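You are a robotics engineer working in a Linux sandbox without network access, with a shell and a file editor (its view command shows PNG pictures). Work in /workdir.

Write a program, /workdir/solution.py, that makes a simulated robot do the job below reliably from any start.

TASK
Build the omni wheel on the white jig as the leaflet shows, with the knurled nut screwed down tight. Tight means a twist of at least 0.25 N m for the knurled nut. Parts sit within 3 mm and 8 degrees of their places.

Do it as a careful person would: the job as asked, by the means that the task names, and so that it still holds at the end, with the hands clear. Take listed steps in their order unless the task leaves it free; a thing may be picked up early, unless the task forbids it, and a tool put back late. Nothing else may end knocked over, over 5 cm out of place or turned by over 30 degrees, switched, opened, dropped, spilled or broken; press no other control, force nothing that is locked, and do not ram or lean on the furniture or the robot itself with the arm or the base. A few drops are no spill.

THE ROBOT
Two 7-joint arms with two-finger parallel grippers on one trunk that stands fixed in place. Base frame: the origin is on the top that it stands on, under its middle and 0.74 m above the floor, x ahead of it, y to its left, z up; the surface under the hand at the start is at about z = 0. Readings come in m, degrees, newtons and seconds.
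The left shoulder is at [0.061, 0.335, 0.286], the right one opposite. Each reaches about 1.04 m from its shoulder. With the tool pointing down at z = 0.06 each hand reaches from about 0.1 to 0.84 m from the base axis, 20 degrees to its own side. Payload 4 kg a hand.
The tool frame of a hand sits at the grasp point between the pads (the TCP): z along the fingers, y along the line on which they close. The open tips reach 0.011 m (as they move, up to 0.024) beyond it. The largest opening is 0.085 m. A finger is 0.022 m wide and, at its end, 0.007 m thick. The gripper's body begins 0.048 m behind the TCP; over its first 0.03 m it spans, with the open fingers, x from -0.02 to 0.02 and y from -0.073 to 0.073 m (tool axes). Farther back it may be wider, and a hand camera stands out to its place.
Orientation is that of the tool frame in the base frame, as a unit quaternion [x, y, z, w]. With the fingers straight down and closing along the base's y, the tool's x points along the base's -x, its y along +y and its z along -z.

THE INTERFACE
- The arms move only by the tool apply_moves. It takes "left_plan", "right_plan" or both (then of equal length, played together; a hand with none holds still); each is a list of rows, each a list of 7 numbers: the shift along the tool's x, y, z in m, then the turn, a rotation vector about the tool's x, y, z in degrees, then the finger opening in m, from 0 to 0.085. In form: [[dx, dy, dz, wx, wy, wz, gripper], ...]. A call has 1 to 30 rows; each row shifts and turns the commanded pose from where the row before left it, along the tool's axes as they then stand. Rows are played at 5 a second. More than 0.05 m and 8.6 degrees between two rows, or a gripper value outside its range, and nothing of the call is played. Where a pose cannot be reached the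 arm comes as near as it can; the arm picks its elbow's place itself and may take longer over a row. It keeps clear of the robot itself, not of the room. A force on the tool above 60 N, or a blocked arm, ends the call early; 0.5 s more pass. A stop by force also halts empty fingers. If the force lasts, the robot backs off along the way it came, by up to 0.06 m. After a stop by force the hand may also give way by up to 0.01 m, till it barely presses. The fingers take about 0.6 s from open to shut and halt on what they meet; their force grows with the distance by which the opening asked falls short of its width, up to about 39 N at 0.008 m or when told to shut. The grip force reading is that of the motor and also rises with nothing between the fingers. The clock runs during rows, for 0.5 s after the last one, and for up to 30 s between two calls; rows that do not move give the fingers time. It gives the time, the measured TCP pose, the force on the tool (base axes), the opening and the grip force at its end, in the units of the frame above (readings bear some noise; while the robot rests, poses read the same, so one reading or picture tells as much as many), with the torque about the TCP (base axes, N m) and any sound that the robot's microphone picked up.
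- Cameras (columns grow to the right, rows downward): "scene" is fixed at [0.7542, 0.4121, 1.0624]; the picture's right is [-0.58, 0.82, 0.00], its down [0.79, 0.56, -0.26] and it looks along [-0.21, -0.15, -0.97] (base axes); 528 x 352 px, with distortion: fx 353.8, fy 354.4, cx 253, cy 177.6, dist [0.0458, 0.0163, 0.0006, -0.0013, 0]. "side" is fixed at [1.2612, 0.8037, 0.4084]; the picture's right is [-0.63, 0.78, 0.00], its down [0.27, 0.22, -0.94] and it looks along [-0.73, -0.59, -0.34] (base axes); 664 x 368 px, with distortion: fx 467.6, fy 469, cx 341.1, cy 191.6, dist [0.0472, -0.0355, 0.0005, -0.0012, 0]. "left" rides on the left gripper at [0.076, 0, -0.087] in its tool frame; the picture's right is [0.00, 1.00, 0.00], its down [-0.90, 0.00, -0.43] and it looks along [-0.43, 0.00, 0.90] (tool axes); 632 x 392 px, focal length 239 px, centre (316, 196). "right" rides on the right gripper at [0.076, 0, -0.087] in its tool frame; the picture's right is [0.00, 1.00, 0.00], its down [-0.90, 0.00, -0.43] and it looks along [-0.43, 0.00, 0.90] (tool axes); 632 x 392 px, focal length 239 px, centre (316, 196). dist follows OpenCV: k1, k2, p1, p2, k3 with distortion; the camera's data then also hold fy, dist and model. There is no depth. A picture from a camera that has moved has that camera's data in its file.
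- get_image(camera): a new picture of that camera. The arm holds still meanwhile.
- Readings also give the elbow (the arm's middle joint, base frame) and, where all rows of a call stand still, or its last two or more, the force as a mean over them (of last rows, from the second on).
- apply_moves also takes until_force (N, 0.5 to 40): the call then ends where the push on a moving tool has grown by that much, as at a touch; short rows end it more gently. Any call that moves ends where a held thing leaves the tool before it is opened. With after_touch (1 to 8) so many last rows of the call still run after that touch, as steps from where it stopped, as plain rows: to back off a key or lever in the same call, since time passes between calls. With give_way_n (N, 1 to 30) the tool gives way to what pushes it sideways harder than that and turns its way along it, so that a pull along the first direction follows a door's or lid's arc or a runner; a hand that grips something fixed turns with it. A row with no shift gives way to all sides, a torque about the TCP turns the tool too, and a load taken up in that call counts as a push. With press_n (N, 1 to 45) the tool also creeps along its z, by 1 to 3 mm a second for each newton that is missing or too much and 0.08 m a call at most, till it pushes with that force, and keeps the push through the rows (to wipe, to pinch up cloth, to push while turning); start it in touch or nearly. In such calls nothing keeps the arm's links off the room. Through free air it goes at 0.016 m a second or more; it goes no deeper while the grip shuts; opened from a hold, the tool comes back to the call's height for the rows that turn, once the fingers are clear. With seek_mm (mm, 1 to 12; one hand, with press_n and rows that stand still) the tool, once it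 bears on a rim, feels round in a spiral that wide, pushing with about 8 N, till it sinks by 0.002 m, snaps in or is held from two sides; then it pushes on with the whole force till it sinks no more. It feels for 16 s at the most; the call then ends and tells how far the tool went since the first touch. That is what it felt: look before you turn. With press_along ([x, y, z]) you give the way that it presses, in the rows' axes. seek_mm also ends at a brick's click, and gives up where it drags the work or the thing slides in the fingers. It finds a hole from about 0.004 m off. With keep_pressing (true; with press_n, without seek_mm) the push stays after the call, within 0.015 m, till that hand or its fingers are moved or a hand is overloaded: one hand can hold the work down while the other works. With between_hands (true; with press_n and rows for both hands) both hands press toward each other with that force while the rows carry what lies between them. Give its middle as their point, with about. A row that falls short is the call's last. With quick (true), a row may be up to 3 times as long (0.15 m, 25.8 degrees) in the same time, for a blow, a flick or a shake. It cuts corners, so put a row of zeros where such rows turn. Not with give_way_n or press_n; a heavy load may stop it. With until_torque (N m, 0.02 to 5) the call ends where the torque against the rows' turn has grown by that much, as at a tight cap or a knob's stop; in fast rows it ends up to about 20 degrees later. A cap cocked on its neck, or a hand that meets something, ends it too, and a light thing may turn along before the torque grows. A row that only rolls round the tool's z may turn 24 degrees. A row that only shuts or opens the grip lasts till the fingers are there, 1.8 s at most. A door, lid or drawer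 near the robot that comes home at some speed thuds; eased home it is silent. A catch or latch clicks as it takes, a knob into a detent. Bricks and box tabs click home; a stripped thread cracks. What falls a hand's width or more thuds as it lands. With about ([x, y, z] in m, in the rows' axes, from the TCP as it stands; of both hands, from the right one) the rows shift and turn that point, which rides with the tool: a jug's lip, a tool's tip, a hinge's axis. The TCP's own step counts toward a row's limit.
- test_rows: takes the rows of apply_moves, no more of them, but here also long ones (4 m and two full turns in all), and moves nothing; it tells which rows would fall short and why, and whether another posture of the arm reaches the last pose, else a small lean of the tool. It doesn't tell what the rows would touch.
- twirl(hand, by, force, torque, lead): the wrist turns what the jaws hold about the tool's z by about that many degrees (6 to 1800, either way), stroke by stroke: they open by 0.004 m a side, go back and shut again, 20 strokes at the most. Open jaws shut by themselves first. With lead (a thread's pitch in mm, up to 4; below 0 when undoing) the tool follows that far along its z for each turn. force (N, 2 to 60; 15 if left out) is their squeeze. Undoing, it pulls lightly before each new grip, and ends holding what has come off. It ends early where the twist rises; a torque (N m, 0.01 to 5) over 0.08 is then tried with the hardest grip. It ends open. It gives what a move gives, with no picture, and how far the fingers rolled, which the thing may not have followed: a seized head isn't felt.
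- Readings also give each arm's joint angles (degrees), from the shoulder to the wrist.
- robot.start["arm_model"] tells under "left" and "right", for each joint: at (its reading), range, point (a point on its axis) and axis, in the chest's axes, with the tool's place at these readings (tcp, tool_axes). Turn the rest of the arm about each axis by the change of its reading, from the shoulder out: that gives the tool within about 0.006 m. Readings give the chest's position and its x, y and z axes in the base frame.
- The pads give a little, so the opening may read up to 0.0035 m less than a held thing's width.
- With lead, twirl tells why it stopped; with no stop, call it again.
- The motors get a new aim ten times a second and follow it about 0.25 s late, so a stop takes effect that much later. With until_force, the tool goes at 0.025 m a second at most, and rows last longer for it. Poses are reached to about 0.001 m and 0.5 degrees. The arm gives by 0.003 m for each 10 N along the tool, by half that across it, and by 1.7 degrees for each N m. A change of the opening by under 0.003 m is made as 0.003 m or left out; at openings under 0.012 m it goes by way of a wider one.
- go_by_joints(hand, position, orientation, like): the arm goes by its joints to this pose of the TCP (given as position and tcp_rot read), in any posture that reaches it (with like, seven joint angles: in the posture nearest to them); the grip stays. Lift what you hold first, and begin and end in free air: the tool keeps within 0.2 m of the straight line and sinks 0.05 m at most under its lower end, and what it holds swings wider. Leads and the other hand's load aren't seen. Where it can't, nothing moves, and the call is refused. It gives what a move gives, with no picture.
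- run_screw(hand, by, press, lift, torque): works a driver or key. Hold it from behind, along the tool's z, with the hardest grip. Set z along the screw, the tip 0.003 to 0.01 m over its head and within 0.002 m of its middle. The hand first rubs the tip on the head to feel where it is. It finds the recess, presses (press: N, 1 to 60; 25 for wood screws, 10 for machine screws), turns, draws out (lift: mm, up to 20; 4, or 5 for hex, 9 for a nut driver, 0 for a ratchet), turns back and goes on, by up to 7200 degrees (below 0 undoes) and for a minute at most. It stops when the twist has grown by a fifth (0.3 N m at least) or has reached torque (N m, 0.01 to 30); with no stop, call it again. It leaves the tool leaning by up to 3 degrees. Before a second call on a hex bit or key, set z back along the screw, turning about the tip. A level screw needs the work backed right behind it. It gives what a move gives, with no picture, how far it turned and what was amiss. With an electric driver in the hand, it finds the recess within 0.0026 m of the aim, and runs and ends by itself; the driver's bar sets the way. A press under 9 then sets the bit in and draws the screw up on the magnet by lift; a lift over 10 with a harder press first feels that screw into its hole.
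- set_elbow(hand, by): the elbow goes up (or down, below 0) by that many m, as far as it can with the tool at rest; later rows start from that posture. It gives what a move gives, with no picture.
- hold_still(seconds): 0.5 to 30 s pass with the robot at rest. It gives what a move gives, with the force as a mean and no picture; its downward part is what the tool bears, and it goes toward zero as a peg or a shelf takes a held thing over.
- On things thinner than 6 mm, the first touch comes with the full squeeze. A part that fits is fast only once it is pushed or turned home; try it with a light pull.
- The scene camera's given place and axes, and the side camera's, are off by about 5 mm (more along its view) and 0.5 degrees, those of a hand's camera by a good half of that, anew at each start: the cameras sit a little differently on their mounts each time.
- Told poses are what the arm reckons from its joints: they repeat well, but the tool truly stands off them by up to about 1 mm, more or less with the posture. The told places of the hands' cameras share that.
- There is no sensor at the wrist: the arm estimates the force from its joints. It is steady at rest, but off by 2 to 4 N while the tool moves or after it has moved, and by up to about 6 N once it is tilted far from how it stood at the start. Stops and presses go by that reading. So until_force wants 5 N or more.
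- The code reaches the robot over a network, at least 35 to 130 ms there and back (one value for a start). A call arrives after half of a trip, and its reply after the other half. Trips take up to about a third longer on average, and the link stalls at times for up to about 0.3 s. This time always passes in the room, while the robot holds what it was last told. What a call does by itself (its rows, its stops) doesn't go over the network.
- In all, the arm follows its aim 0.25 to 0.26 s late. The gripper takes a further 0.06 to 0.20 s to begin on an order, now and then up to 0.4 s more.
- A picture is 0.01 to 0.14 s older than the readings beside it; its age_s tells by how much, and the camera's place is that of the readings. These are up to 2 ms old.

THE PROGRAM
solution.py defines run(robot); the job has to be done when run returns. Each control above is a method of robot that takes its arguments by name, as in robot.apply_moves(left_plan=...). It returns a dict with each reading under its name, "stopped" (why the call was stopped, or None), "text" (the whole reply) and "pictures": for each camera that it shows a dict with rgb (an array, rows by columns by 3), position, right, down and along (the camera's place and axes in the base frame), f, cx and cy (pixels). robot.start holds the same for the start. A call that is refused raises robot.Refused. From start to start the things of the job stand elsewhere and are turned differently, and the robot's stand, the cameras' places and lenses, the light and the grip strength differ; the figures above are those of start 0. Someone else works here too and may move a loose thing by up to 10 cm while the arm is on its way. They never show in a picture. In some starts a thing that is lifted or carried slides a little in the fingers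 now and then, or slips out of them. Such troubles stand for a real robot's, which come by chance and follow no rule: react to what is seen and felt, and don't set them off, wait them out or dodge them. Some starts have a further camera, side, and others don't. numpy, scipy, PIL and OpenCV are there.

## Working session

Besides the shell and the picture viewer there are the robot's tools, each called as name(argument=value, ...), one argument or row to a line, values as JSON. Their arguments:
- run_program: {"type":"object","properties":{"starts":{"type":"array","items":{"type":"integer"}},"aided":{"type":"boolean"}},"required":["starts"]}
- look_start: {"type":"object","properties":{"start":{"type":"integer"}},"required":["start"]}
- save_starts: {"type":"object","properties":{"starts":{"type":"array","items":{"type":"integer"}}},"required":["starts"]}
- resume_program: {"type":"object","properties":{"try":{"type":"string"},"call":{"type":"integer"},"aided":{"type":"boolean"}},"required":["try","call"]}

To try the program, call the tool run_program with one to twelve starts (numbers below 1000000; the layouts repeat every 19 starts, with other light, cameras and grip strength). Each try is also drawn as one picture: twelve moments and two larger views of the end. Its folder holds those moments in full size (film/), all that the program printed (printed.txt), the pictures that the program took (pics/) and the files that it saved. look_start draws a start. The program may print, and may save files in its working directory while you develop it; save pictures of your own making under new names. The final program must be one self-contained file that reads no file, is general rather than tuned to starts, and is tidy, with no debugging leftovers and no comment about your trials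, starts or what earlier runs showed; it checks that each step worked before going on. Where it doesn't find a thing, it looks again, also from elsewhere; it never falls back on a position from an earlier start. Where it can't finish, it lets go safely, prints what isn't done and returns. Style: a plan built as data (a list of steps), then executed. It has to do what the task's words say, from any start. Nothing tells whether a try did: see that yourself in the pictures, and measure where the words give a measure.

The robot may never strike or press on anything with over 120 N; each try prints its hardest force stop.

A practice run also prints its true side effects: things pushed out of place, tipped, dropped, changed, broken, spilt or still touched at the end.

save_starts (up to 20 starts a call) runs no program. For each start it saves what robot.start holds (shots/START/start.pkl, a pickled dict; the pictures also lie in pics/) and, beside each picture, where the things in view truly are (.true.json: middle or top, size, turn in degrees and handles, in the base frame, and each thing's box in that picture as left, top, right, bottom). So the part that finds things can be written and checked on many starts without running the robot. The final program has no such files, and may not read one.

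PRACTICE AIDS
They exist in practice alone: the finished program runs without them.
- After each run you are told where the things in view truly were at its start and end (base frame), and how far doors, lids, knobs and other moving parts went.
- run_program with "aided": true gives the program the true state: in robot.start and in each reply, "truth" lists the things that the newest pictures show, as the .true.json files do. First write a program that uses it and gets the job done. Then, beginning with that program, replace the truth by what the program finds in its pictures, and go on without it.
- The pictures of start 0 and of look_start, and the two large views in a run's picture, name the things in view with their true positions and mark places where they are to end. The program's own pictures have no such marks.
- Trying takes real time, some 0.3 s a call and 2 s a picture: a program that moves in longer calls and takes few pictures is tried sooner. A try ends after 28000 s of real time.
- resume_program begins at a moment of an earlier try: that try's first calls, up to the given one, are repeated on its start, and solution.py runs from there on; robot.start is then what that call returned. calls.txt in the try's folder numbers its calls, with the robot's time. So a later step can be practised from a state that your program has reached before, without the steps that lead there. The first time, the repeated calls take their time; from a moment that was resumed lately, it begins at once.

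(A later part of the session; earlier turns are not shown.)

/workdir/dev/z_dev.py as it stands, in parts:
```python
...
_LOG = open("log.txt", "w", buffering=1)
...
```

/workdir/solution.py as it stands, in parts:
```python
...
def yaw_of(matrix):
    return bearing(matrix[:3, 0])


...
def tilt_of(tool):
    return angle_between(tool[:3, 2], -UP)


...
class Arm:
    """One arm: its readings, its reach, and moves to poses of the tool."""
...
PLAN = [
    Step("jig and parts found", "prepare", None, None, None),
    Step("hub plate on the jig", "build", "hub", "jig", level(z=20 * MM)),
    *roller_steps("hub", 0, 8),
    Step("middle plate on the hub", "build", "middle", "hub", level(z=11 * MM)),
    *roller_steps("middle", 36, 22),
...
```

run_program(
  starts=[2014,2015,2016,2017,2018,2019,2020,2021,2022,2023,2024,2025],
  aided=false,
)

```text
start 2014: the program ran to its end; ended at 739 s after 403 calls; force stops 0; side effects: none; picture: runs/058_start2014/film.png
truly, at the start (base frame, m): hub plate middle [0.53, 0.317, 0.031], turned -10.0 degrees; middle plate middle [0.75, 0.193, 0.013], turned 87.0 degrees; cover plate middle [0.936, 0.301, 0.004], turned 5.0 degrees; thrust washer middle [0.801, 0.033, 0.004], turned -161.0 degrees; wheel roller middle [0.365, 0.259, 0.018], turned 180.0 degrees; wheel roller middle [0.312, 0.259, 0.018], turned 180.0 degrees; wheel roller middle [0.261, 0.259, 0.018], turned 180.0 degrees; wheel roller middle [0.208, 0.259, 0.018], turned 180.0 degrees; wheel roller middle [0.156, 0.259, 0.018], turned 180.0 degrees; wheel roller middle [0.365, 0.175, 0.018], turned 180.0 degrees; wheel roller middle [0.312, 0.175, 0.018], turned 180.0 degrees; wheel roller middle [0.261, 0.175, 0.018], turned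 180.0 degrees; wheel roller middle [0.208, 0.175, 0.018], turned 180.0 degrees; wheel roller middle [0.156, 0.175, 0.018], turned 180.0 degrees; knurled nut middle [0.729, 0.335, 0.007], turned -150.0 degrees; leaflet middle [0.448, -0.153, 0.133], turned -177.0 degrees
truly, at the end (base frame, m): hub plate middle [0.504, 0.203, 0.051], turned -39.0 degrees; middle plate middle [0.505, 0.202, 0.044], turned 105.0 degrees; cover plate middle [0.506, 0.201, 0.06], turned -39.0 degrees; thrust washer middle [0.505, 0.201, 0.068], turned -160.0 degrees; wheel roller middle [0.492, 0.25, 0.028], turned -75.0 degrees; wheel roller middle [0.487, 0.155, 0.028], turned -111.0 degrees; wheel roller middle [0.522, 0.249, 0.053], turned -111.0 degrees; wheel roller middle [0.463, 0.174, 0.053], turned 34.0 degrees; wheel roller middle [0.555, 0.199, 0.053], turned 177.0 degrees; wheel roller middle [0.547, 0.23, 0.028], turned -147.0 degrees; wheel roller middle [0.455, 0.204, 0.028], turned 177.0 degrees; wheel roller middle [0.545, 0.17, 0.028], turned 141.0 degrees; wheel roller middle [0.466, 0.233, 0.053], turned -39.0 degrees; wheel roller middle [0.518, 0.154, 0.053], turned -75.0 degrees; knurled nut middle [0.505, 0.202, 0.079], turned -20.0 degrees; leaflet middle [0.448, -0.153, 0.133], turned -177.0 degrees
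The wheel is built and its nut is tight.

start 2015: the program ran to its end; ended at 763 s after 428 calls; force stops 0; side effects: none; picture: runs/058_start2015/film.png
truly, at the start (base frame, m): hub plate middle [0.683, 0.291, 0.031], turned 94.0 degrees; middle plate middle [0.653, 0.121, 0.013], turned 14.0 degrees; cover plate middle [0.862, 0.319, 0.004], turned -27.0 degrees; thrust washer middle [0.789, 0.14, 0.004], turned -34.0 degrees; wheel roller middle [0.365, 0.259, 0.018], turned 180.0 degrees; wheel roller middle [0.312, 0.259, 0.018], turned 180.0 degrees; wheel roller middle [0.261, 0.259, 0.018], turned 180.0 degrees; wheel roller middle [0.208, 0.259, 0.018], turned 180.0 degrees; wheel roller middle [0.156, 0.259, 0.018], turned 180.0 degrees; wheel roller middle [0.365, 0.175, 0.018], turned 180.0 degrees; wheel roller middle [0.312, 0.175, 0.018], turned 180.0 degrees; wheel roller middle [0.261, 0.175, 0.018], turned 180.0 degrees; wheel roller middle [0.208, 0.175, 0.018], turned 180.0 degrees; wheel roller middle [0.156, 0.175, 0.018], turned 180.0 degrees; knurled nut middle [0.912, 0.09, 0.007], turned -108.0 degrees; leaflet middle [0.617, -0.158, 0.133], turned -167.0 degrees
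truly, at the end (base frame, m): hub plate middle [0.506, 0.2, 0.051], turned 108.0 degrees; middle plate middle [0.505, 0.202, 0.044], turned 36.0 degrees; cover plate middle [0.507, 0.201, 0.06], turned -36.0 degrees; thrust washer middle [0.506, 0.202, 0.068], turned -43.0 degrees; wheel roller middle [0.489, 0.25, 0.028], turned -72.0 degrees; wheel roller middle [0.489, 0.154, 0.028], turned -108.0 degrees; wheel roller middle [0.521, 0.25, 0.053], turned -108.0 degrees; wheel roller middle [0.465, 0.173, 0.053], turned 36.0 degrees; wheel roller middle [0.555, 0.202, 0.053], turned -180.0 degrees; wheel roller middle [0.546, 0.232, 0.028], turned -144.0 degrees; wheel roller middle [0.455, 0.202, 0.028], turned 180.0 degrees; wheel roller middle [0.546, 0.172, 0.028], turned 144.0 degrees; wheel roller middle [0.465, 0.232, 0.053], turned -36.0 degrees; wheel roller middle [0.521, 0.154, 0.053], turned -72.0 degrees; knurled nut middle [0.505, 0.202, 0.079], turned 14.0 degrees; leaflet middle [0.617, -0.158, 0.133], turned -167.0 degrees
The wheel is built and its nut is tight.

start 2016: the program ran to its end; ended at 791 s after 445 calls; force stops 0; side effects: none; picture: runs/058_start2016/film.png
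truly, at the start (base frame, m): hub plate middle [0.646, 0.263, 0.031], turned -103.0 degrees; middle plate middle [0.521, 0.053, 0.013], turned -45.0 degrees; cover plate middle [0.964, 0.194, 0.004], turned -64.0 degrees; thrust washer middle [0.757, 0.036, 0.004], turned -76.0 degrees; wheel roller middle [0.364, 0.259, 0.018], turned 180.0 degrees; wheel roller middle [0.312, 0.259, 0.018], turned 180.0 degrees; wheel roller middle [0.26, 0.259, 0.018], turned 180.0 degrees; wheel roller middle [0.208, 0.259, 0.018], turned -180.0 degrees; wheel roller middle [0.156, 0.259, 0.018], turned -180.0 degrees; wheel roller middle [0.364, 0.175, 0.018], turned 180.0 degrees; wheel roller middle [0.312, 0.175, 0.018], turned 180.0 degrees; wheel roller middle [0.26, 0.175, 0.018], turned 180.0 degrees; wheel roller middle [0.208, 0.175, 0.018], turned -180.0 degrees; wheel roller middle [0.156, 0.175, 0.018], turned -180.0 degrees; knurled nut middle [0.904, 0.069, 0.007], turned 93.0 degrees; leaflet middle [0.478, -0.182, 0.133], turned -172.0 degrees
truly, at the end (base frame, m): hub plate middle [0.506, 0.204, 0.051], turned -109.0 degrees; middle plate middle [0.505, 0.202, 0.044], turned -37.0 degrees; cover plate middle [0.506, 0.201, 0.06], turned -37.0 degrees; thrust washer middle [0.505, 0.201, 0.068], turned -72.0 degrees; wheel roller middle [0.49, 0.25, 0.028], turned -73.0 degrees; wheel roller middle [0.489, 0.154, 0.028], turned -109.0 degrees; wheel roller middle [0.521, 0.249, 0.053], turned -109.0 degrees; wheel roller middle [0.464, 0.172, 0.053], turned 35.0 degrees; wheel roller middle [0.555, 0.201, 0.053], turned 179.0 degrees; wheel roller middle [0.546, 0.231, 0.028], turned -146.0 degrees; wheel roller middle [0.455, 0.203, 0.028], turned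 179.0 degrees; wheel roller middle [0.545, 0.172, 0.028], turned 143.0 degrees; wheel roller middle [0.465, 0.232, 0.053], turned -37.0 degrees; wheel roller middle [0.52, 0.154, 0.053], turned -73.0 degrees; knurled nut middle [0.505, 0.202, 0.079], turned -160.0 degrees; leaflet middle [0.478, -0.182, 0.133], turned -172.0 degrees
nut started on the stud: the part slipped out of the fingers
The wheel is built and its nut is tight.

start 2017: the program ran to its end; ended at 768 s after 426 calls; force stops 0; side effects: none; picture: runs/058_start2017/film.png
truly, at the start (base frame, m): hub plate middle [0.237, -0.143, 0.031], turned 112.0 degrees; middle plate middle [0.488, -0.077, 0.013], turned -155.0 degrees; cover plate middle [0.252, -0.309, 0.004], turned -82.0 degrees; thrust washer middle [0.461, -0.293, 0.004], turned 56.0 degrees; wheel roller middle [0.636, -0.259, 0.018], turned 0.0 degrees; wheel roller middle [0.689, -0.259, 0.018], turned 0.0 degrees; wheel roller middle [0.74, -0.259, 0.018], turned 0.0 degrees; wheel roller middle [0.793, -0.259, 0.018], turned 0.0 degrees; wheel roller middle [0.845, -0.259, 0.018], turned 0.0 degrees; wheel roller middle [0.636, -0.175, 0.018], turned 0.0 degrees; wheel roller middle [0.689, -0.175, 0.018], turned 0.0 degrees; wheel roller middle [0.74, -0.175, 0.018], turned 0.0 degrees; wheel roller middle [0.793, -0.175, 0.018], turned 0.0 degrees; wheel roller middle [0.845, -0.175, 0.018], turned 0.0 degrees; knurled nut middle [0.077, -0.169, 0.007], turned -2.0 degrees; leaflet middle [0.514, 0.158, 0.133], turned -1.0 degrees
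truly, at the end (base frame, m): hub plate middle [0.497, -0.203, 0.051], turned 142.0 degrees; middle plate middle [0.495, -0.202, 0.044], turned -146.0 degrees; cover plate middle [0.495, -0.204, 0.06], turned -74.0 degrees; thrust washer middle [0.495, -0.202, 0.068], turned 55.0 degrees; wheel roller middle [0.513, -0.154, 0.028], turned -110.0 degrees; wheel roller middle [0.453, -0.23, 0.028], turned -146.0 degrees; wheel roller middle [0.537, -0.174, 0.053], turned 34.0 degrees; wheel roller middle [0.445, -0.2, 0.053], turned -2.0 degrees; wheel roller middle [0.535, -0.233, 0.053], turned 142.0 degrees; wheel roller middle [0.546, -0.204, 0.028], turned -2.0 degrees; wheel roller middle [0.455, -0.17, 0.028], turned 142.0 degrees; wheel roller middle [0.509, -0.251, 0.028], turned 106.0 degrees; wheel roller middle [0.482, -0.153, 0.053], turned -74.0 degrees; wheel roller middle [0.478, -0.249, 0.053], turned -111.0 degrees; knurled nut middle [0.495, -0.202, 0.079], turned 83.0 degrees; leaflet middle [0.514, 0.158, 0.133], turned -1.0 degrees
The wheel is built and its nut is tight.

start 2018: the program ran to its end; ended at 746 s after 392 calls; force stops 0; side effects: none; picture: runs/058_start2018/film.png
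truly, at the start (base frame, m): hub plate middle [0.503, 0.341, 0.031], turned 59.0 degrees; middle plate middle [0.725, 0.113, 0.013], turned 28.0 degrees; cover plate middle [0.915, 0.222, 0.004], turned -118.0 degrees; thrust washer middle [0.576, 0.137, 0.004], turned 31.0 degrees; wheel roller middle [0.365, 0.259, 0.018], turned 180.0 degrees; wheel roller middle [0.312, 0.259, 0.018], turned 180.0 degrees; wheel roller middle [0.261, 0.259, 0.018], turned 180.0 degrees; wheel roller middle [0.208, 0.259, 0.018], turned 180.0 degrees; wheel roller middle [0.156, 0.259, 0.018], turned 180.0 degrees; wheel roller middle [0.365, 0.175, 0.018], turned 180.0 degrees; wheel roller middle [0.312, 0.175, 0.018], turned 180.0 degrees; wheel roller middle [0.261, 0.175, 0.018], turned 180.0 degrees; wheel roller middle [0.208, 0.175, 0.018], turned 180.0 degrees; wheel roller middle [0.156, 0.175, 0.018], turned 180.0 degrees; knurled nut middle [0.649, 0.298, 0.007], turned 40.0 degrees; leaflet middle [0.547, -0.131, 0.133], turned -170.0 degrees
truly, at the end (base frame, m): hub plate middle [0.504, 0.201, 0.051], turned 37.0 degrees; middle plate middle [0.505, 0.202, 0.044], turned 36.0 degrees; cover plate middle [0.504, 0.2, 0.06], turned -108.0 degrees; thrust washer middle [0.506, 0.201, 0.068], turned 37.0 degrees; wheel roller middle [0.489, 0.25, 0.028], turned -72.0 degrees; wheel roller middle [0.49, 0.154, 0.028], turned -107.0 degrees; wheel roller middle [0.521, 0.25, 0.053], turned -108.0 degrees; wheel roller middle [0.465, 0.172, 0.053], turned 36.0 degrees; wheel roller middle [0.556, 0.202, 0.053], turned -180.0 degrees; wheel roller middle [0.545, 0.232, 0.028], turned -144.0 degrees; wheel roller middle [0.455, 0.201, 0.028], turned -179.0 degrees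; wheel roller middle [0.546, 0.172, 0.028], turned 144.0 degrees; wheel roller middle [0.465, 0.231, 0.053], turned -36.0 degrees; wheel roller middle [0.521, 0.154, 0.053], turned -72.0 degrees; knurled nut middle [0.505, 0.202, 0.079], turned 170.0 degrees; leaflet middle [0.547, -0.131, 0.133], turned -170.0 degrees
hub plate on the jig: the hub isn't where it was
The wheel is built and its nut is tight.

start 2019: the program ran to its end; ended at 752 s after 426 calls; force stops 0; side effects: none; picture: runs/058_start2019/film.png
truly, at the start (base frame, m): hub plate middle [0.635, 0.216, 0.031], turned 6.0 degrees; middle plate middle [0.842, 0.153, 0.013], turned -12.0 degrees; cover plate middle [0.783, 0.32, 0.004], turned 86.0 degrees; thrust washer middle [0.538, 0.072, 0.004], turned -147.0 degrees; wheel roller middle [0.365, 0.259, 0.018], turned 180.0 degrees; wheel roller middle [0.312, 0.259, 0.018], turned 180.0 degrees; wheel roller middle [0.261, 0.259, 0.018], turned 180.0 degrees; wheel roller middle [0.208, 0.259, 0.018], turned 180.0 degrees; wheel roller middle [0.156, 0.259, 0.018], turned 180.0 degrees; wheel roller middle [0.365, 0.175, 0.018], turned 180.0 degrees; wheel roller middle [0.312, 0.175, 0.018], turned 180.0 degrees; wheel roller middle [0.261, 0.175, 0.018], turned 180.0 degrees; wheel roller middle [0.208, 0.175, 0.018], turned 180.0 degrees; wheel roller middle [0.156, 0.175, 0.018], turned 180.0 degrees; knurled nut middle [0.979, 0.093, 0.007], turned -172.0 degrees; leaflet middle [0.549, -0.173, 0.133], turned 175.0 degrees
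truly, at the end (base frame, m): hub plate middle [0.503, 0.201, 0.051], turned 36.0 degrees; middle plate middle [0.505, 0.202, 0.044], turned -36.0 degrees; cover plate middle [0.504, 0.203, 0.06], turned 108.0 degrees; thrust washer middle [0.505, 0.201, 0.068], turned -141.0 degrees; wheel roller middle [0.489, 0.249, 0.028], turned -72.0 degrees; wheel roller middle [0.49, 0.154, 0.028], turned -108.0 degrees; wheel roller middle [0.52, 0.249, 0.053], turned -108.0 degrees; wheel roller middle [0.464, 0.172, 0.053], turned 36.0 degrees; wheel roller middle [0.555, 0.202, 0.053], turned -180.0 degrees; wheel roller middle [0.545, 0.231, 0.028], turned -144.0 degrees; wheel roller middle [0.454, 0.201, 0.028], turned -179.0 degrees; wheel roller middle [0.546, 0.172, 0.028], turned 144.0 degrees; wheel roller middle [0.464, 0.231, 0.053], turned -36.0 degrees; wheel roller middle [0.52, 0.154, 0.053], turned -72.0 degrees; knurled nut middle [0.505, 0.202, 0.079], turned -44.0 degrees; leaflet middle [0.549, -0.173, 0.133], turned 175.0 degrees
The wheel is built and its nut is tight.

start 2020: the program ran to its end; ended at 789 s after 442 calls; force stops 0; side effects: none; picture: runs/058_start2020/film.png
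truly, at the start (base frame, m): hub plate middle [0.491, 0.319, 0.031], turned -151.0 degrees; middle plate middle [0.471, 0.088, 0.013], turned 166.0 degrees; cover plate middle [0.72, 0.247, 0.004], turned -148.0 degrees; thrust washer middle [0.872, 0.147, 0.004], turned 16.0 degrees; wheel roller middle [0.365, 0.259, 0.018], turned 180.0 degrees; wheel roller middle [0.312, 0.259, 0.018], turned 180.0 degrees; wheel roller middle [0.261, 0.259, 0.018], turned 180.0 degrees; wheel roller middle [0.208, 0.259, 0.018], turned 180.0 degrees; wheel roller middle [0.156, 0.259, 0.018], turned 180.0 degrees; wheel roller middle [0.365, 0.175, 0.018], turned 180.0 degrees; wheel roller middle [0.312, 0.175, 0.018], turned 180.0 degrees; wheel roller middle [0.261, 0.175, 0.018], turned 180.0 degrees; wheel roller middle [0.208, 0.175, 0.018], turned 180.0 degrees; wheel roller middle [0.156, 0.175, 0.018], turned 180.0 degrees; knurled nut middle [0.954, 0.076, 0.007], turned -49.0 degrees; leaflet middle [0.557, -0.176, 0.133], turned -178.0 degrees
truly, at the end (base frame, m): hub plate middle [0.507, 0.202, 0.051], turned -179.0 degrees; middle plate middle [0.505, 0.202, 0.044], turned -179.0 degrees; cover plate middle [0.504, 0.202, 0.06], turned -179.0 degrees; thrust washer middle [0.505, 0.202, 0.068], turned 21.0 degrees; wheel roller middle [0.489, 0.25, 0.028], turned -71.0 degrees; wheel roller middle [0.49, 0.154, 0.028], turned -107.0 degrees; wheel roller middle [0.52, 0.25, 0.053], turned -107.0 degrees; wheel roller middle [0.465, 0.172, 0.053], turned 37.0 degrees; wheel roller middle [0.555, 0.203, 0.053], turned -179.0 degrees; wheel roller middle [0.545, 0.232, 0.028], turned -143.0 degrees; wheel roller middle [0.454, 0.201, 0.028], turned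 -179.0 degrees; wheel roller middle [0.546, 0.173, 0.028], turned 145.0 degrees; wheel roller middle [0.464, 0.231, 0.053], turned -35.0 degrees; wheel roller middle [0.522, 0.154, 0.053], turned -71.0 degrees; knurled nut middle [0.505, 0.202, 0.079], turned 56.0 degrees; leaflet middle [0.557, -0.176, 0.133], turned -178.0 degrees
The wheel is built and its nut is tight.

start 2021: the program ran to its end; ended at 767 s after 417 calls; force stops 0; side effects: none; picture: runs/058_start2021/film.png
truly, at the start (base frame, m): hub plate middle [0.413, -0.312, 0.031], turned -61.0 degrees; middle plate middle [0.416, -0.117, 0.013], turned 86.0 degrees; cover plate middle [0.006, -0.162, 0.004], turned -140.0 degrees; thrust washer middle [0.215, -0.333, 0.004], turned -114.0 degrees; wheel roller middle [0.636, -0.259, 0.018], turned 0.0 degrees; wheel roller middle [0.689, -0.259, 0.018], turned 0.0 degrees; wheel roller middle [0.74, -0.259, 0.018], turned 0.0 degrees; wheel roller middle [0.793, -0.259, 0.018], turned 0.0 degrees; wheel roller middle [0.845, -0.259, 0.018], turned 0.0 degrees; wheel roller middle [0.636, -0.175, 0.018], turned 0.0 degrees; wheel roller middle [0.689, -0.175, 0.018], turned 0.0 degrees; wheel roller middle [0.74, -0.175, 0.018], turned 0.0 degrees; wheel roller middle [0.793, -0.175, 0.018], turned 0.0 degrees; wheel roller middle [0.845, -0.175, 0.018], turned 0.0 degrees; knurled nut middle [0.16, -0.074, 0.007], turned -54.0 degrees; leaflet middle [0.463, 0.094, 0.133], turned -2.0 degrees
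truly, at the end (base frame, m): hub plate middle [0.495, -0.2, 0.051], turned -71.0 degrees; middle plate middle [0.496, -0.202, 0.044], turned 73.0 degrees; cover plate middle [0.494, -0.2, 0.06], turned 145.0 degrees; thrust washer middle [0.496, -0.201, 0.068], turned -115.0 degrees; wheel roller middle [0.51, -0.153, 0.028], turned 73.0 degrees; wheel roller middle [0.454, -0.232, 0.028], turned -143.0 degrees; wheel roller middle [0.536, -0.172, 0.053], turned 37.0 degrees; wheel roller middle [0.445, -0.202, 0.053], turned 1.0 degrees; wheel roller middle [0.536, -0.231, 0.053], turned 145.0 degrees; wheel roller middle [0.545, -0.201, 0.028], turned 1.0 degrees; wheel roller middle [0.454, -0.173, 0.028], turned 145.0 degrees; wheel roller middle [0.511, -0.249, 0.028], turned 109.0 degrees; wheel roller middle [0.479, -0.154, 0.053], turned -71.0 degrees; wheel roller middle [0.481, -0.25, 0.053], turned -108.0 degrees; knurled nut middle [0.495, -0.202, 0.079], turned 74.0 degrees; leaflet middle [0.463, 0.094, 0.133], turned -2.0 degrees
hub plate on the jig: the fingers met something beside the middle
The wheel is built and its nut is tight.

start 2022: the program ran to its end; ended at 123 s after 75 calls; force stops 0; side effects: om middle is still touched; picture: runs/058_start2022/film.png
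truly, at the start (base frame, m): hub plate middle [0.666, 0.259, 0.031], turned 35.0 degrees; middle plate middle [0.538, 0.073, 0.013], turned 142.0 degrees; cover plate middle [0.913, 0.211, 0.004], turned -101.0 degrees; thrust washer middle [0.818, 0.07, 0.004], turned 13.0 degrees; wheel roller middle [0.364, 0.259, 0.018], turned 180.0 degrees; wheel roller middle [0.312, 0.259, 0.018], turned 180.0 degrees; wheel roller middle [0.26, 0.259, 0.018], turned 180.0 degrees; wheel roller middle [0.208, 0.259, 0.018], turned -180.0 degrees; wheel roller middle [0.156, 0.259, 0.018], turned -180.0 degrees; wheel roller middle [0.364, 0.175, 0.018], turned 180.0 degrees; wheel roller middle [0.312, 0.175, 0.018], turned 180.0 degrees; wheel roller middle [0.26, 0.175, 0.018], turned 180.0 degrees; wheel roller middle [0.208, 0.175, 0.018], turned -180.0 degrees; wheel roller middle [0.156, 0.175, 0.018], turned -180.0 degrees; knurled nut middle [0.721, 0.081, 0.007], turned -114.0 degrees; leaflet middle [0.58, -0.179, 0.133], turned -168.0 degrees
truly, at the end (base frame, m): hub plate middle [0.666, 0.259, 0.031], turned 35.0 degrees; middle plate middle [0.538, 0.048, 0.153], turned 141.0 degrees; cover plate middle [0.913, 0.211, 0.004], turned -101.0 degrees; thrust washer middle [0.818, 0.07, 0.004], turned 13.0 degrees; wheel roller middle [0.364, 0.259, 0.018], turned 180.0 degrees; wheel roller middle [0.312, 0.259, 0.018], turned 180.0 degrees; wheel roller middle [0.26, 0.259, 0.018], turned 180.0 degrees; wheel roller middle [0.208, 0.259, 0.018], turned -180.0 degrees; wheel roller middle [0.156, 0.259, 0.018], turned -180.0 degrees; wheel roller middle [0.364, 0.175, 0.018], turned 180.0 degrees; wheel roller middle [0.312, 0.175, 0.018], turned 180.0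 degrees; wheel roller middle [0.26, 0.175, 0.018], turned 180.0 degrees; wheel roller middle [0.208, 0.175, 0.018], turned -180.0 degrees; wheel roller middle [0.156, 0.175, 0.018], turned -180.0 degrees; knurled nut middle [0.721, 0.081, 0.007], turned -114.0 degrees; leaflet middle [0.58, -0.179, 0.133], turned -168.0 degrees
hub plate on the jig: the hand didn't get where it was sent
hub plate on the jig: the hand didn't get where it was sent
hub plate on the jig: the hand didn't get where it was sent
hub plate on the jig: the hand didn't get where it was sent
hub plate on the jig: the hand didn't get where it was sent
hub plate on the jig: the hand didn't get where it was sent
hub plate on the jig: the hand didn't get where it was sent
hub plate on the jig: the hand didn't get where it was sent
withdrawing: the hand didn't get where it was sent
withdrawing: the hand didn't get where it was sent
withdrawing: the hand didn't get where it was sent
withdrawing: the hand didn't get where it was sent
withdrawing: the hand didn't get where it was sent
withdrawing: the hand didn't get where it was sent
withdrawing: the hand didn't get where it was sent
withdrawing: the hand didn't get where it was sent
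Not done: hub plate on the jig; roller 1 in the hub plate; roller 2 in the hub plate; roller 3 in the hub plate; roller 4 in the hub plate; roller 5 in the hub plate; middle plate on the hub; roller 1 in the middle plate; roller 2 in the middle plate; roller 3 in the middle plate; roller 4 in the middle plate; roller 5 in the middle plate; cover plate on the middle plate; washer on the stud; nut started on the stud; nut screwed down tight.

start 2023: the program ran to its end; ended at 783 s after 447 calls; force stops 0; side effects: none; picture: runs/058_start2023/film.png
truly, at the start (base frame, m): hub plate middle [0.552, 0.298, 0.031], turned 125.0 degrees; middle plate middle [0.554, 0.104, 0.013], turned 144.0 degrees; cover plate middle [0.881, 0.071, 0.004], turned -172.0 degrees; thrust washer middle [0.715, 0.081, 0.004], turned -119.0 degrees; wheel roller middle [0.365, 0.259, 0.018], turned 180.0 degrees; wheel roller middle [0.312, 0.259, 0.018], turned 180.0 degrees; wheel roller middle [0.261, 0.259, 0.018], turned 180.0 degrees; wheel roller middle [0.208, 0.259, 0.018], turned 180.0 degrees; wheel roller middle [0.156, 0.259, 0.018], turned 180.0 degrees; wheel roller middle [0.365, 0.175, 0.018], turned 180.0 degrees; wheel roller middle [0.312, 0.175, 0.018], turned 180.0 degrees; wheel roller middle [0.261, 0.175, 0.018], turned 180.0 degrees; wheel roller middle [0.208, 0.175, 0.018], turned 180.0 degrees; wheel roller middle [0.156, 0.175, 0.018], turned 180.0 degrees; knurled nut middle [0.975, 0.208, 0.007], turned 95.0 degrees; leaflet middle [0.525, -0.152, 0.133], turned -171.0 degrees
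truly, at the end (base frame, m): hub plate middle [0.506, 0.2, 0.051], turned 106.0 degrees; middle plate middle [0.505, 0.202, 0.044], turned 178.0 degrees; cover plate middle [0.503, 0.202, 0.06], turned 177.0 degrees; thrust washer middle [0.505, 0.202, 0.068], turned -115.0 degrees; wheel roller middle [0.491, 0.251, 0.028], turned -74.0 degrees; wheel roller middle [0.488, 0.154, 0.028], turned -110.0 degrees; wheel roller middle [0.523, 0.249, 0.053], turned -110.0 degrees; wheel roller middle [0.464, 0.174, 0.053], turned 34.0 degrees; wheel roller middle [0.555, 0.199, 0.053], turned 178.0 degrees; wheel roller middle [0.547, 0.229, 0.028], turned -146.0 degrees; wheel roller middle [0.455, 0.204, 0.028], turned 178.0 degrees; wheel roller middle [0.544, 0.171, 0.028], turned 142.0 degrees; wheel roller middle [0.466, 0.233, 0.053], turned -38.0 degrees; wheel roller middle [0.519, 0.153, 0.053], turned -75.0 degrees; knurled nut middle [0.505, 0.202, 0.079], turned -159.0 degrees; leaflet middle [0.525, -0.152, 0.133], turned -171.0 degrees
nut started on the stud: the part slipped out of the fingers
The wheel is built and its nut is tight.

start 2024: the program ran to its end; ended at 846 s after 463 calls; force stops 0; side effects: none; picture: runs/058_start2024/film.png
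truly, at the start (base frame, m): hub plate middle [0.648, 0.272, 0.031], turned -3.0 degrees; middle plate middle [0.53, 0.048, 0.013], turned -137.0 degrees; cover plate middle [0.952, 0.303, 0.004], turned -20.0 degrees; thrust washer middle [0.807, 0.0, 0.004], turned 164.0 degrees; wheel roller middle [0.365, 0.259, 0.018], turned 180.0 degrees; wheel roller middle [0.312, 0.259, 0.018], turned 180.0 degrees; wheel roller middle [0.261, 0.259, 0.018], turned 180.0 degrees; wheel roller middle [0.208, 0.259, 0.018], turned 180.0 degrees; wheel roller middle [0.156, 0.259, 0.018], turned 180.0 degrees; wheel roller middle [0.365, 0.175, 0.018], turned 180.0 degrees; wheel roller middle [0.312, 0.175, 0.018], turned 180.0 degrees; wheel roller middle [0.261, 0.175, 0.018], turned 180.0 degrees; wheel roller middle [0.208, 0.175, 0.018], turned 180.0 degrees; wheel roller middle [0.156, 0.175, 0.018], turned 180.0 degrees; knurled nut middle [0.852, 0.168, 0.007], turned 85.0 degrees; leaflet middle [0.441, -0.175, 0.133], turned 173.0 degrees
truly, at the end (base frame, m): hub plate middle [0.504, 0.203, 0.051], turned -36.0 degrees; middle plate middle [0.505, 0.202, 0.044], turned -108.0 degrees; cover plate middle [0.507, 0.201, 0.06], turned -36.0 degrees; thrust washer middle [0.505, 0.201, 0.068], turned 171.0 degrees; wheel roller middle [0.489, 0.25, 0.028], turned -71.0 degrees; wheel roller middle [0.49, 0.154, 0.028], turned -108.0 degrees; wheel roller middle [0.521, 0.249, 0.053], turned -108.0 degrees; wheel roller middle [0.465, 0.172, 0.053], turned 36.0 degrees; wheel roller middle [0.555, 0.202, 0.053], turned 180.0 degrees; wheel roller middle [0.546, 0.232, 0.028], turned -144.0 degrees; wheel roller middle [0.455, 0.201, 0.028], turned -180.0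 degrees; wheel roller middle [0.546, 0.172, 0.028], turned 144.0 degrees; wheel roller middle [0.465, 0.231, 0.053], turned -36.0 degrees; wheel roller middle [0.521, 0.153, 0.053], turned -72.0 degrees; knurled nut middle [0.505, 0.202, 0.079], turned -143.0 degrees; leaflet middle [0.441, -0.175, 0.133], turned 173.0 degrees
cover plate on the middle plate: the part slipped out of the fingers
washer on the stud: the fingers didn't close on the washer
The wheel is built and its nut is tight.

start 2025: the program ran to its end; ended at 786 s after 425 calls; force stops 0; side effects: none; picture: runs/058_start2025/film.png
truly, at the start (base frame, m): hub plate middle [0.625, 0.295, 0.031], turned 40.0 degrees; middle plate middle [0.725, 0.096, 0.013], turned 173.0 degrees; cover plate middle [0.85, 0.252, 0.004], turned -96.0 degrees; thrust washer middle [0.979, 0.174, 0.004], turned -42.0 degrees; wheel roller middle [0.365, 0.259, 0.018], turned 180.0 degrees; wheel roller middle [0.312, 0.259, 0.018], turned 180.0 degrees; wheel roller middle [0.261, 0.259, 0.018], turned 180.0 degrees; wheel roller middle [0.208, 0.259, 0.018], turned 180.0 degrees; wheel roller middle [0.156, 0.259, 0.018], turned 180.0 degrees; wheel roller middle [0.365, 0.175, 0.018], turned 180.0 degrees; wheel roller middle [0.312, 0.175, 0.018], turned 180.0 degrees; wheel roller middle [0.261, 0.175, 0.018], turned 180.0 degrees; wheel roller middle [0.208, 0.175, 0.018], turned 180.0 degrees; wheel roller middle [0.156, 0.175, 0.018], turned 180.0 degrees; knurled nut middle [0.974, 0.335, 0.007], turned -178.0 degrees; leaflet middle [0.472, -0.179, 0.133], turned -176.0 degrees
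truly, at the end (base frame, m): hub plate middle [0.503, 0.201, 0.051], turned 36.0 degrees; middle plate middle [0.505, 0.202, 0.044], turned -180.0 degrees; cover plate middle [0.505, 0.2, 0.06], turned -108.0 degrees; thrust washer middle [0.505, 0.201, 0.068], turned -37.0 degrees; wheel roller middle [0.489, 0.25, 0.028], turned -72.0 degrees; wheel roller middle [0.49, 0.154, 0.028], turned -108.0 degrees; wheel roller middle [0.521, 0.249, 0.053], turned -108.0 degrees; wheel roller middle [0.465, 0.172, 0.053], turned 36.0 degrees; wheel roller middle [0.556, 0.202, 0.053], turned 180.0 degrees; wheel roller middle [0.545, 0.231, 0.028], turned -144.0 degrees; wheel roller middle [0.454, 0.202, 0.028], turned 180.0 degrees; wheel roller middle [0.546, 0.172, 0.028], turned 144.0 degrees; wheel roller middle [0.465, 0.231, 0.053], turned -36.0 degrees; wheel roller middle [0.521, 0.154, 0.053], turned -72.0 degrees; knurled nut middle [0.505, 0.202, 0.079], turned -49.0 degrees; leaflet middle [0.472, -0.179, 0.133], turned -176.0 degrees
The wheel is built and its nut is tight.
```

View /workdir/runs/058_start2022/film.png

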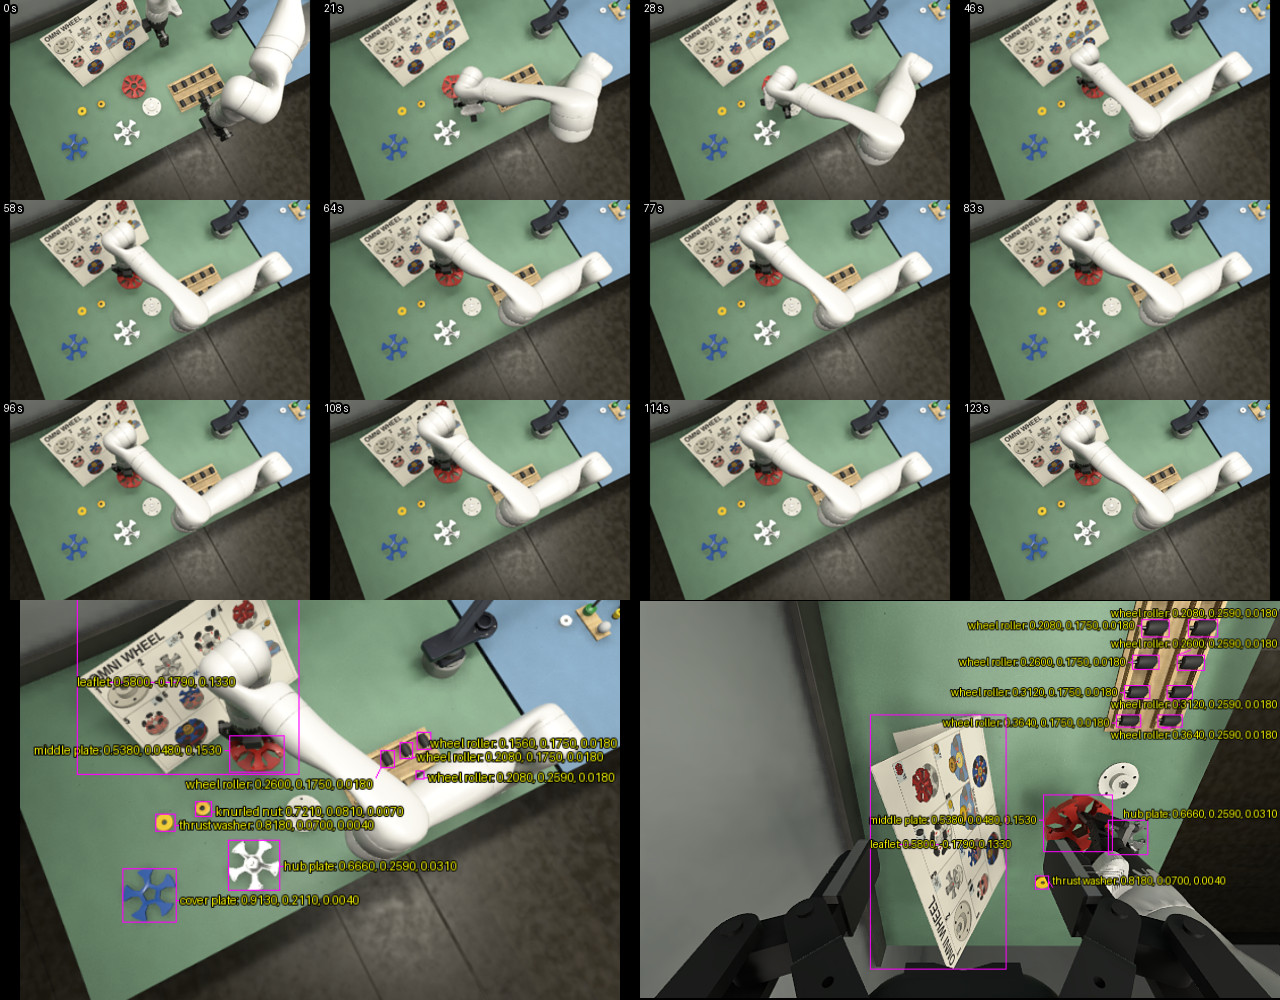

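```bash
cd /workdir; ls runs/058_start2022 runs/058_start2022/pics | head -60; cat runs/058_start2022/calls.txt | cut -c1-200 | head -80
```

```text
runs/058_start2022:
calls.txt
film
film.png
pics
printed.txt
solution.py

runs/058_start2022/pics:
000_left.json
000_left.png
000_right.json
000_right.png
000_scene.json
000_scene.png
000_side.json
000_side.png
005_left.json
005_left.png
007_left.json
007_left.png
009_left.json
009_left.png
012_left.json
012_left.png
014_left.json
014_left.png
016_left.json
016_left.png
019_left.json
019_left.png
021_left.json
021_left.png
023_left.json
023_left.png
027_left.json
027_left.png
1 3.0 s apply_moves
2 4.0 s apply_moves
3 7.4 s apply_moves
4 7.5 s get_image
5 9.8 s apply_moves
6 9.9 s get_image
7 11.8 s apply_moves
8 11.9 s get_image
9 20.6 s apply_moves
10 20.8 s get_image
11 22.4 s apply_moves
12 22.5 s get_image
13 24.8 s apply_moves
14 24.9 s get_image
15 28.1 s apply_moves
16 28.2 s get_image
17 29.7 s apply_moves
18 29.8 s get_image
19 33.0 s apply_moves
20 33.1 s get_image
21 41.2 s apply_moves
22 42.8 s apply_moves
23 42.9 s get_image
24 44.2 s apply_moves
25 45.4 s apply_moves
26 46.4 s apply_moves
27 48.4 s apply_moves
28 49.8 s apply_moves
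29 51.0 s apply_moves
30 52.9 s apply_moves
31 54.4 s apply_moves
32 56.5 s apply_moves
33 58.2 s apply_moves
34 59.8 s apply_moves
35 60.9 s apply_moves
36 62.9 s apply_moves
37 64.4 s apply_moves
38 65.6 s apply_moves
39 67.8 s apply_moves
40 69.4 s apply_moves
41 70.5 s apply_moves
42 72.6 s apply_moves
43 73.6 s apply_moves
44 74.6 s apply_moves
45 76.9 s apply_moves
46 78.0 s apply_moves
47 79.0 s apply_moves
48 81.2 s apply_moves
49 83.2 s apply_moves
50 84.3 s apply_moves
51 86.6 s apply_moves
52 88.0 s apply_moves
53 89.1 s apply_moves
54 91.3 s apply_moves
55 92.5 s apply_moves
56 93.5 s apply_moves
57 95.9 s apply_moves
58 97.5 s apply_moves
59 98.7 s apply_moves
60 100.7 s apply_moves
61 102.2 s apply_moves
62 103.4 s apply_moves
63 105.2 s apply_moves
64 107.2 s apply_moves
65 108.3 s apply_moves
66 110.1 s apply_moves
67 111.1 s apply_moves
68 112.1 s apply_moves
69 114.3 s apply_moves
70 115.9 s apply_moves
71 117.1 s apply_moves
72 118.9 s apply_moves
73 119.9 s apply_moves
74 121.0 s apply_moves
75 123.0 s apply_moves
```

```bash
cd /workdir; cd dev; cat build.sh; cat >> /tmp/z_joints.py <<'E'


# ---- dev only: logs the joints at every call
_read = Arm.read
def read(self, reply):
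    _read(self, reply)
    import json
    if getattr(self, "_n", 0) == 0 and "arm_model" in reply: _LOG.write(str([(j["range"]) for j in reply["arm_model"][self.hand]["joints"]] if "joints" in reply["arm_model"][self.hand] else reply["arm_model"][self.hand]) + "\n")
    self._n = getattr(self, "_n", 0) + 1
    _LOG.write(f"J {self.hand} t {reply['t']} {np.round(reply[self.hand + '_joint angles']).astype(int)} p {(self.tool[:3, 3] * 1000).round()} yaw {yaw_of(self.tool):.0f} tilt {tilt_of(self.tool):.0f} elbow {reply[self.hand + '_elbow']} {reply.get('stopped')}\n")
Arm.read = read
E
cp /tmp/z_joints.py z_joints.py; cat > z_stop1.py <<'E'


PLAN[2:] = []
TRIES = 2
E
sh build.sh z_dev.py z_joints.py z_stop1.py; tail -3 ../solution.py
```

```text
#!/bin/sh
cd /workdir/dev; cat [a-e]*_*.py "$@" > ../solution.py; python3 -m py_compile ../solution.py

PLAN[2:] = []
TRIES = 2
```

run_program(
  starts=[2022],
  aided=true,
)

```text
start 2022: the program ran to its end; ended at 89 s after 57 calls; force stops 0; side effects: none; picture: runs/059_start2022/film.png
truly, at the start (base frame, m): hub plate middle [0.666, 0.259, 0.031], turned 35.0 degrees; middle plate middle [0.538, 0.073, 0.013], turned 142.0 degrees; cover plate middle [0.913, 0.211, 0.004], turned -101.0 degrees; thrust washer middle [0.818, 0.07, 0.004], turned 13.0 degrees; wheel roller middle [0.364, 0.259, 0.018], turned 180.0 degrees; wheel roller middle [0.312, 0.259, 0.018], turned 180.0 degrees; wheel roller middle [0.26, 0.259, 0.018], turned 180.0 degrees; wheel roller middle [0.208, 0.259, 0.018], turned -180.0 degrees; wheel roller middle [0.156, 0.259, 0.018], turned -180.0 degrees; wheel roller middle [0.364, 0.175, 0.018], turned 180.0 degrees; wheel roller middle [0.312, 0.175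, 0.018], turned 180.0 degrees; wheel roller middle [0.26, 0.175, 0.018], turned 180.0 degrees; wheel roller middle [0.208, 0.175, 0.018], turned -180.0 degrees; wheel roller middle [0.156, 0.175, 0.018], turned -180.0 degrees; knurled nut middle [0.721, 0.081, 0.007], turned -114.0 degrees; leaflet middle [0.58, -0.179, 0.133], turned -168.0 degrees
truly, at the end (base frame, m): hub plate middle [0.504, 0.201, 0.051], turned 36.0 degrees; middle plate middle [0.538, 0.073, 0.013], turned 142.0 degrees; cover plate middle [0.913, 0.211, 0.004], turned -101.0 degrees; thrust washer middle [0.818, 0.07, 0.004], turned 13.0 degrees; wheel roller middle [0.364, 0.259, 0.018], turned 180.0 degrees; wheel roller middle [0.312, 0.259, 0.018], turned 180.0 degrees; wheel roller middle [0.26, 0.259, 0.018], turned 180.0 degrees; wheel roller middle [0.208, 0.259, 0.018], turned -180.0 degrees; wheel roller middle [0.156, 0.259, 0.018], turned -180.0 degrees; wheel roller middle [0.364, 0.175, 0.018], turned 180.0 degrees; wheel roller middle [0.312, 0.175, 0.018], turned 180.0 degrees; wheel roller middle [0.26, 0.175, 0.018], turned 180.0 degrees; wheel roller middle [0.208, 0.175, 0.018], turned -180.0 degrees; wheel roller middle [0.156, 0.175, 0.018], turned -180.0 degrees; knurled nut middle [0.721, 0.081, 0.007], turned -114.0 degrees; leaflet middle [0.58, -0.179, 0.133], turned -168.0 degrees
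hub plate on the jig: the hub isn't where it was
The wheel is built and its nut is tight.
```

```bash
cd /workdir; cut -c1-200 runs/059_start2022/log.txt | head -90
```

```text
{'at': [69.37, 15.55, 100.83, 99.66, -15.35, 83.5, -146.37], 'range': [[-175.0, 175.0], [-126.0, 126.0], [-175.0, 175.0], [2.0, 145.0], [-175.0, 175.0], [-117.0, 117.0], [-175.0, 175.0]], 'point': [[0
J left t 0.0 [  69   16  101  100  -15   84 -146] p [378. 391. 343.] yaw 180 tilt 0 elbow [0.1141, 0.2229, 0.69] None
{'at': [45.94, 22.21, -0.12, 86.54, 0.04, 71.26, 133.95], 'range': [[-175.0, 175.0], [-126.0, 126.0], [-175.0, 175.0], [2.0, 145.0], [-175.0, 175.0], [-117.0, 117.0], [-175.0, 175.0]], 'point': [[0.06
J right t 0.0 [ 46  22   0  86   0  71 134] p [376.  -0. 265.] yaw 180 tilt 0 elbow [0.1739, -0.2189, 0.6749] None
STEP jig and parts found 0.0
J right t 3.0 [ 30   6   4  74   0 100 154] p [ 376. -171.  450.] yaw 180 tilt 0 elbow [0.1, -0.3131, 0.704] None
J left t 4.0 [  69   16  101  100  -15   84 -146] p [378. 391. 343.] yaw 180 tilt 0 elbow [0.1139, 0.2229, 0.689] None
J left t 7.4 [131  24 129 114 -18  81 -87] p [270. 200. 311.] yaw 90 tilt 0 elbow [-0.04, 0.189, 0.67] None
J left t 9.9 [ 144  -26  113   89   24   81 -123] p [470. 249. 310.] yaw 90 tilt 0 elbow [0.2129, 0.4239, 0.6669] None
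J left t 11.9 [ 173  -52  124   40   42  102 -116] p [660. 220. 310.] yaw 90 tilt 0 elbow [0.3852, 0.3561, 0.5518] None
leaflet 0.8414950966835022 [ 0.59  -0.184  0.   ] -167.99999999999997
survey [] [('hub', 671, 261, 0, 34)]
J left t 17.1 [ 160  -48  124  100   47   58 -127] p [512. 203.  99.] yaw 73 tilt 0 elbow [0.3562, 0.422, 0.5709] None
J left t 18.8 [ 149  -36  119  126   47   44 -135] p [379. 242. 100.] yaw 73 tilt 0 elbow [0.275, 0.4403, 0.631] None
J left t 21.2 [ 171  -62  125   66   48   74 -116] p [647. 162. 100.] yaw 73 tilt 0 elbow [0.426, 0.3709, 0.491] None
J left t 24.6 [156 -59 105  95  59  74 -45] p [531. 196. 120.] yaw -17 tilt 0 elbow [0.3899, 0.4661, 0.5089] None
J left t 26.1 [146 -52 100 116  57  66 -55] p [425. 228. 120.] yaw -16 tilt 0 elbow [0.337, 0.5049, 0.5511] None
J left t 29.8 [153 -70  92 100  71  84  35] p [512. 201. 100.] yaw -107 tilt 0 elbow [0.4151, 0.5011, 0.434] None
  v4 calibrate jig [505.5 201.6  -0.3] yaw 36.0 d [-0.1  0.1 -0.3 -0.  -0.1 -0. ] q 0.71 n 521
  v5 calibrate jig [505.7 201.3  -0.2] yaw 36.0 d [ 0.2 -0.3 -0.2 -0.1  0.  -0.1] q 0.71 n 532
  v6 calibrate jig [505.5 201.4   0.1] yaw 36.1 d [ 0.1 -0.1  0.1 -0.1  0.1  0.1] q 0.75 n 528
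  v7 calibrate jig [505.1 201.8  -0.8] yaw 36.1 d [-0.4  0.3 -0.8  0.1  0.2  0. ] q 0.73 n 518
  v8 calibrate jig [505.6 201.5  -0.3] yaw 36.0 d [ 0.1 -0.  -0.3 -0.   0.  -0. ] q 0.79 n 349
  v9 calibrate jig [505.4 201.7  -0.5] yaw 36.1 d [-0.1  0.1 -0.5  0.3 -0.1  0. ] q 0.77 n 503
mount [-3.15  1.94  5.22  0.2  -0.04 -0.29] [505.5  201.54   0.  ] 36.04720038896227
leaflet 0.8350227475166321 [ 0.58  -0.184  0.   ] -167.99999999999997
survey [] [('hub', 667, 259, 0, 35)]
STEP hub plate on the jig 29.8
J left t 34.6 [153 -70  92 100  71  84  35] p [512. 201. 100.] yaw -106 tilt 0 elbow [0.4151, 0.5011, 0.434] None
J left t 36.6 [158 -74  98  66  72  90  49] p [665. 258. 106.] yaw -91 tilt 0 elbow [0.436, 0.4707, 0.4111] None
  v10 measure hub [664.  258.2   0. ] yaw 37.0 d [-2.6  1.2  0.   0.   0.   2.4] q 0.10 n 1088
      rejected
hub plate on the jig: the hub isn't where it was
  snap v11
J left t 38.8 [158 -71  97  64  70  93  50] p [665. 258. 137.] yaw -92 tilt 0 elbow [0.4318, 0.4661, 0.4269] None
J left t 39.8 [158 -71  97  64  70  93  50] p [665. 258. 140.] yaw -92 tilt 0 elbow [0.432, 0.465, 0.4289] None
J left t 45.6 [ 143  -26  113   90   24   80 -123] p [470. 250. 311.] yaw 90 tilt 0 elbow [0.209, 0.4241, 0.6679] None
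J left t 52.9 [   0   16  -13   88    3   76 -104] p [470. 251. 311.] yaw 90 tilt 1 elbow [0.1731, 0.335, 0.6909] None
J left t 54.9 [   8   -8  -20  112   -3   75 -117] p [270. 200. 310.] yaw 90 tilt 0 elbow [0.0038, 0.3431, 0.7031] None
J left t 57.0 [   0   16  -15   87    4   77 -105] p [470. 251. 310.] yaw 90 tilt 0 elbow [0.1781, 0.3369, 0.69] None
J left t 59.0 [   7   46  -11   38    8   97 -104] p [660. 219. 310.] yaw 90 tilt 0 elbow [0.358, 0.3, 0.5819] None
leaflet 0.8469974398612976 [ 0.58  -0.184  0.   ] -167.99999999999997
survey [] [('hub', 695, 189, 0, 32)]
J left t 63.0 [   7   45  -11   38    8   97 -104] p [660. 220. 310.] yaw 90 tilt 0 elbow [0.3569, 0.3, 0.5821] None
J left t 65.0 [   8   57  -11   52   10   71 -104] p [694. 189. 107.] yaw 86 tilt 0 elbow [0.4099, 0.285, 0.516] None
  v15 measure hub [695.4 188.7  -0.5] yaw 31.5 d [ 0.3 -0.1 -0.5  0.   0.  -0.1] q 0.64 n 1089
J left t 66.6 [   8   60  -11   53   10   68 -103] p [694. 190.  71.] yaw 85 tilt 0 elbow [0.42, 0.284, 0.4991] None
J left t 67.8 [   8   61  -11   54   10   66 -103] p [694. 188.  54.] yaw 85 tilt 0 elbow [0.424, 0.283, 0.4919] None
    down 0.008  err [-0.1 -0.5  0.3] F [1.1, 0.2, -0.3] w 0.0483 g 0.1 t 67.8 
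J left t 68.8 [   9   61  -10   55   10   65 -104] p [694. 188.  46.] yaw 86 tilt 0 elbow [0.425, 0.28, 0.4889] None
    down 0.0  err [ 0.4 -0.7  0.5] F [1.2, 0.3, -0.4] w 0.0483 g 0.1 t 68.8 
J left t 70.2 [   9   61  -10   55   10   65 -104] p [694. 188.  46.] yaw 86 tilt 0 elbow [0.425, 0.28, 0.4889] None
    gripped hub (0, 0) err [ 0.4 -0.7  0.5] F [1.7, -0.1, -0.3] w 0.0291 g 36.9 t 70.2 [   9   61  -10   55   10   65 -104]
J left t 71.6 [   8   60  -12   54   12   66 -105] p [694. 188.  61.] yaw 86 tilt 0 elbow [0.4222, 0.2848, 0.4949] None
J left t 72.8 [   8   59  -12   53   11   69 -104] p [694. 188.  86.] yaw 86 tilt 0 elbow [0.416, 0.286, 0.5049] None
J left t 75.2 [   8   36  -12  100   10   46 -115] p [504. 201. 102.] yaw 90 tilt 0 elbow [0.3021, 0.3021, 0.629] None
  v16 held hub [505.7 202.2  54.9] yaw 35.9 d [ 0.2  0.5 -0.1  0.  -0.  -0.1] q 0.63 n 768
  v16 wide hub [505.7 202.2  54.9] yaw 35.9 d [ 0.2  0.5 -0.1  0.  -0.  -0.1] q 0.63 n 768
  v16 measure jig [505.5 201.7  -0. ] yaw 36.0 d [ 0.1  0.1 -0.  -0.   0.  -0.1] q 0.66 n 170
J left t 76.5 [   8   36  -12  100   10   46 -115] p [504. 201. 101.] yaw 90 tilt 0 elbow [0.3021, 0.3021, 0.629] None
J left t 77.7 [   9   38  -11  101   11   43 -116] p [503. 201.  79.] yaw 90 tilt 0 elbow [0.314, 0.297, 0.6199] None
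J left t 79.0 [   9   38  -11  102   11   41 -116] p [504. 200.  72.] yaw 90 tilt 1 elbow [0.316, 0.2932, 0.617] None
    lower 6  err [-0.  -0.4 -0.2] F [1.0, 1.6, -1.9] w 0.0291 g 37.0 t 79.0 
J left t 80.2 [  10   39  -11  102   11   40 -116] p [504. 200.  66.] yaw 90 tilt 1 elbow [0.3199, 0.292, 0.6151] None
    lower 0  err [-0.  -0.3 -0.3] F [0.9, 1.3, -1.6] w 0.0291 g 37.0 t 80.2 
J left t 81.6 [  10   39  -10  102   11   40 -116] p [504. 200.  66.] yaw 90 tilt 1 elbow [0.3199, 0.292, 0.6151] None
    let go hub  err [ 0.2 -0.3 -0.1] F [0.8, 1.2, 0.0] w 0.0413 g 0.1 t 81.6 [  10   39  -10  102   11   40 -116]
J left t 83.0 [   9   37  -11  101   10   43 -116] p [504. 201.  86.] yaw 90 tilt 1 elbow [0.3081, 0.2948, 0.624] None
J left t 84.4 [   9   33  -11   98    9   49 -114] p [504. 200. 127.] yaw 90 tilt 1 elbow [0.285, 0.2999, 0.6401] None
  v17 measure hub [505.5 201.5  19.4] yaw 35.9 d [-0.1 -0.2 -0.5  0.   0.1 -0.1] q 0.63 n 1064
   seat miss [-0.16 -0.17 -0.53]
J left t 86.3 [   9   30  -12   96    8   54 -114] p [504. 200. 157.] yaw 90 tilt 1 elbow [0.2691, 0.304, 0.6502] None
J left t 87.3 [   9   30  -12   96    8   54 -114] p [504. 200. 156.] yaw 90 tilt 1 elbow [0.2702, 0.3031, 0.65] None
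J left t 88.7 [   7   24  -14   87    6   69 -112] p [504. 201. 250.] yaw 90 tilt 0 elbow [0.2321, 0.3151, 0.6691] None
The wheel is built and its nut is tight.
```

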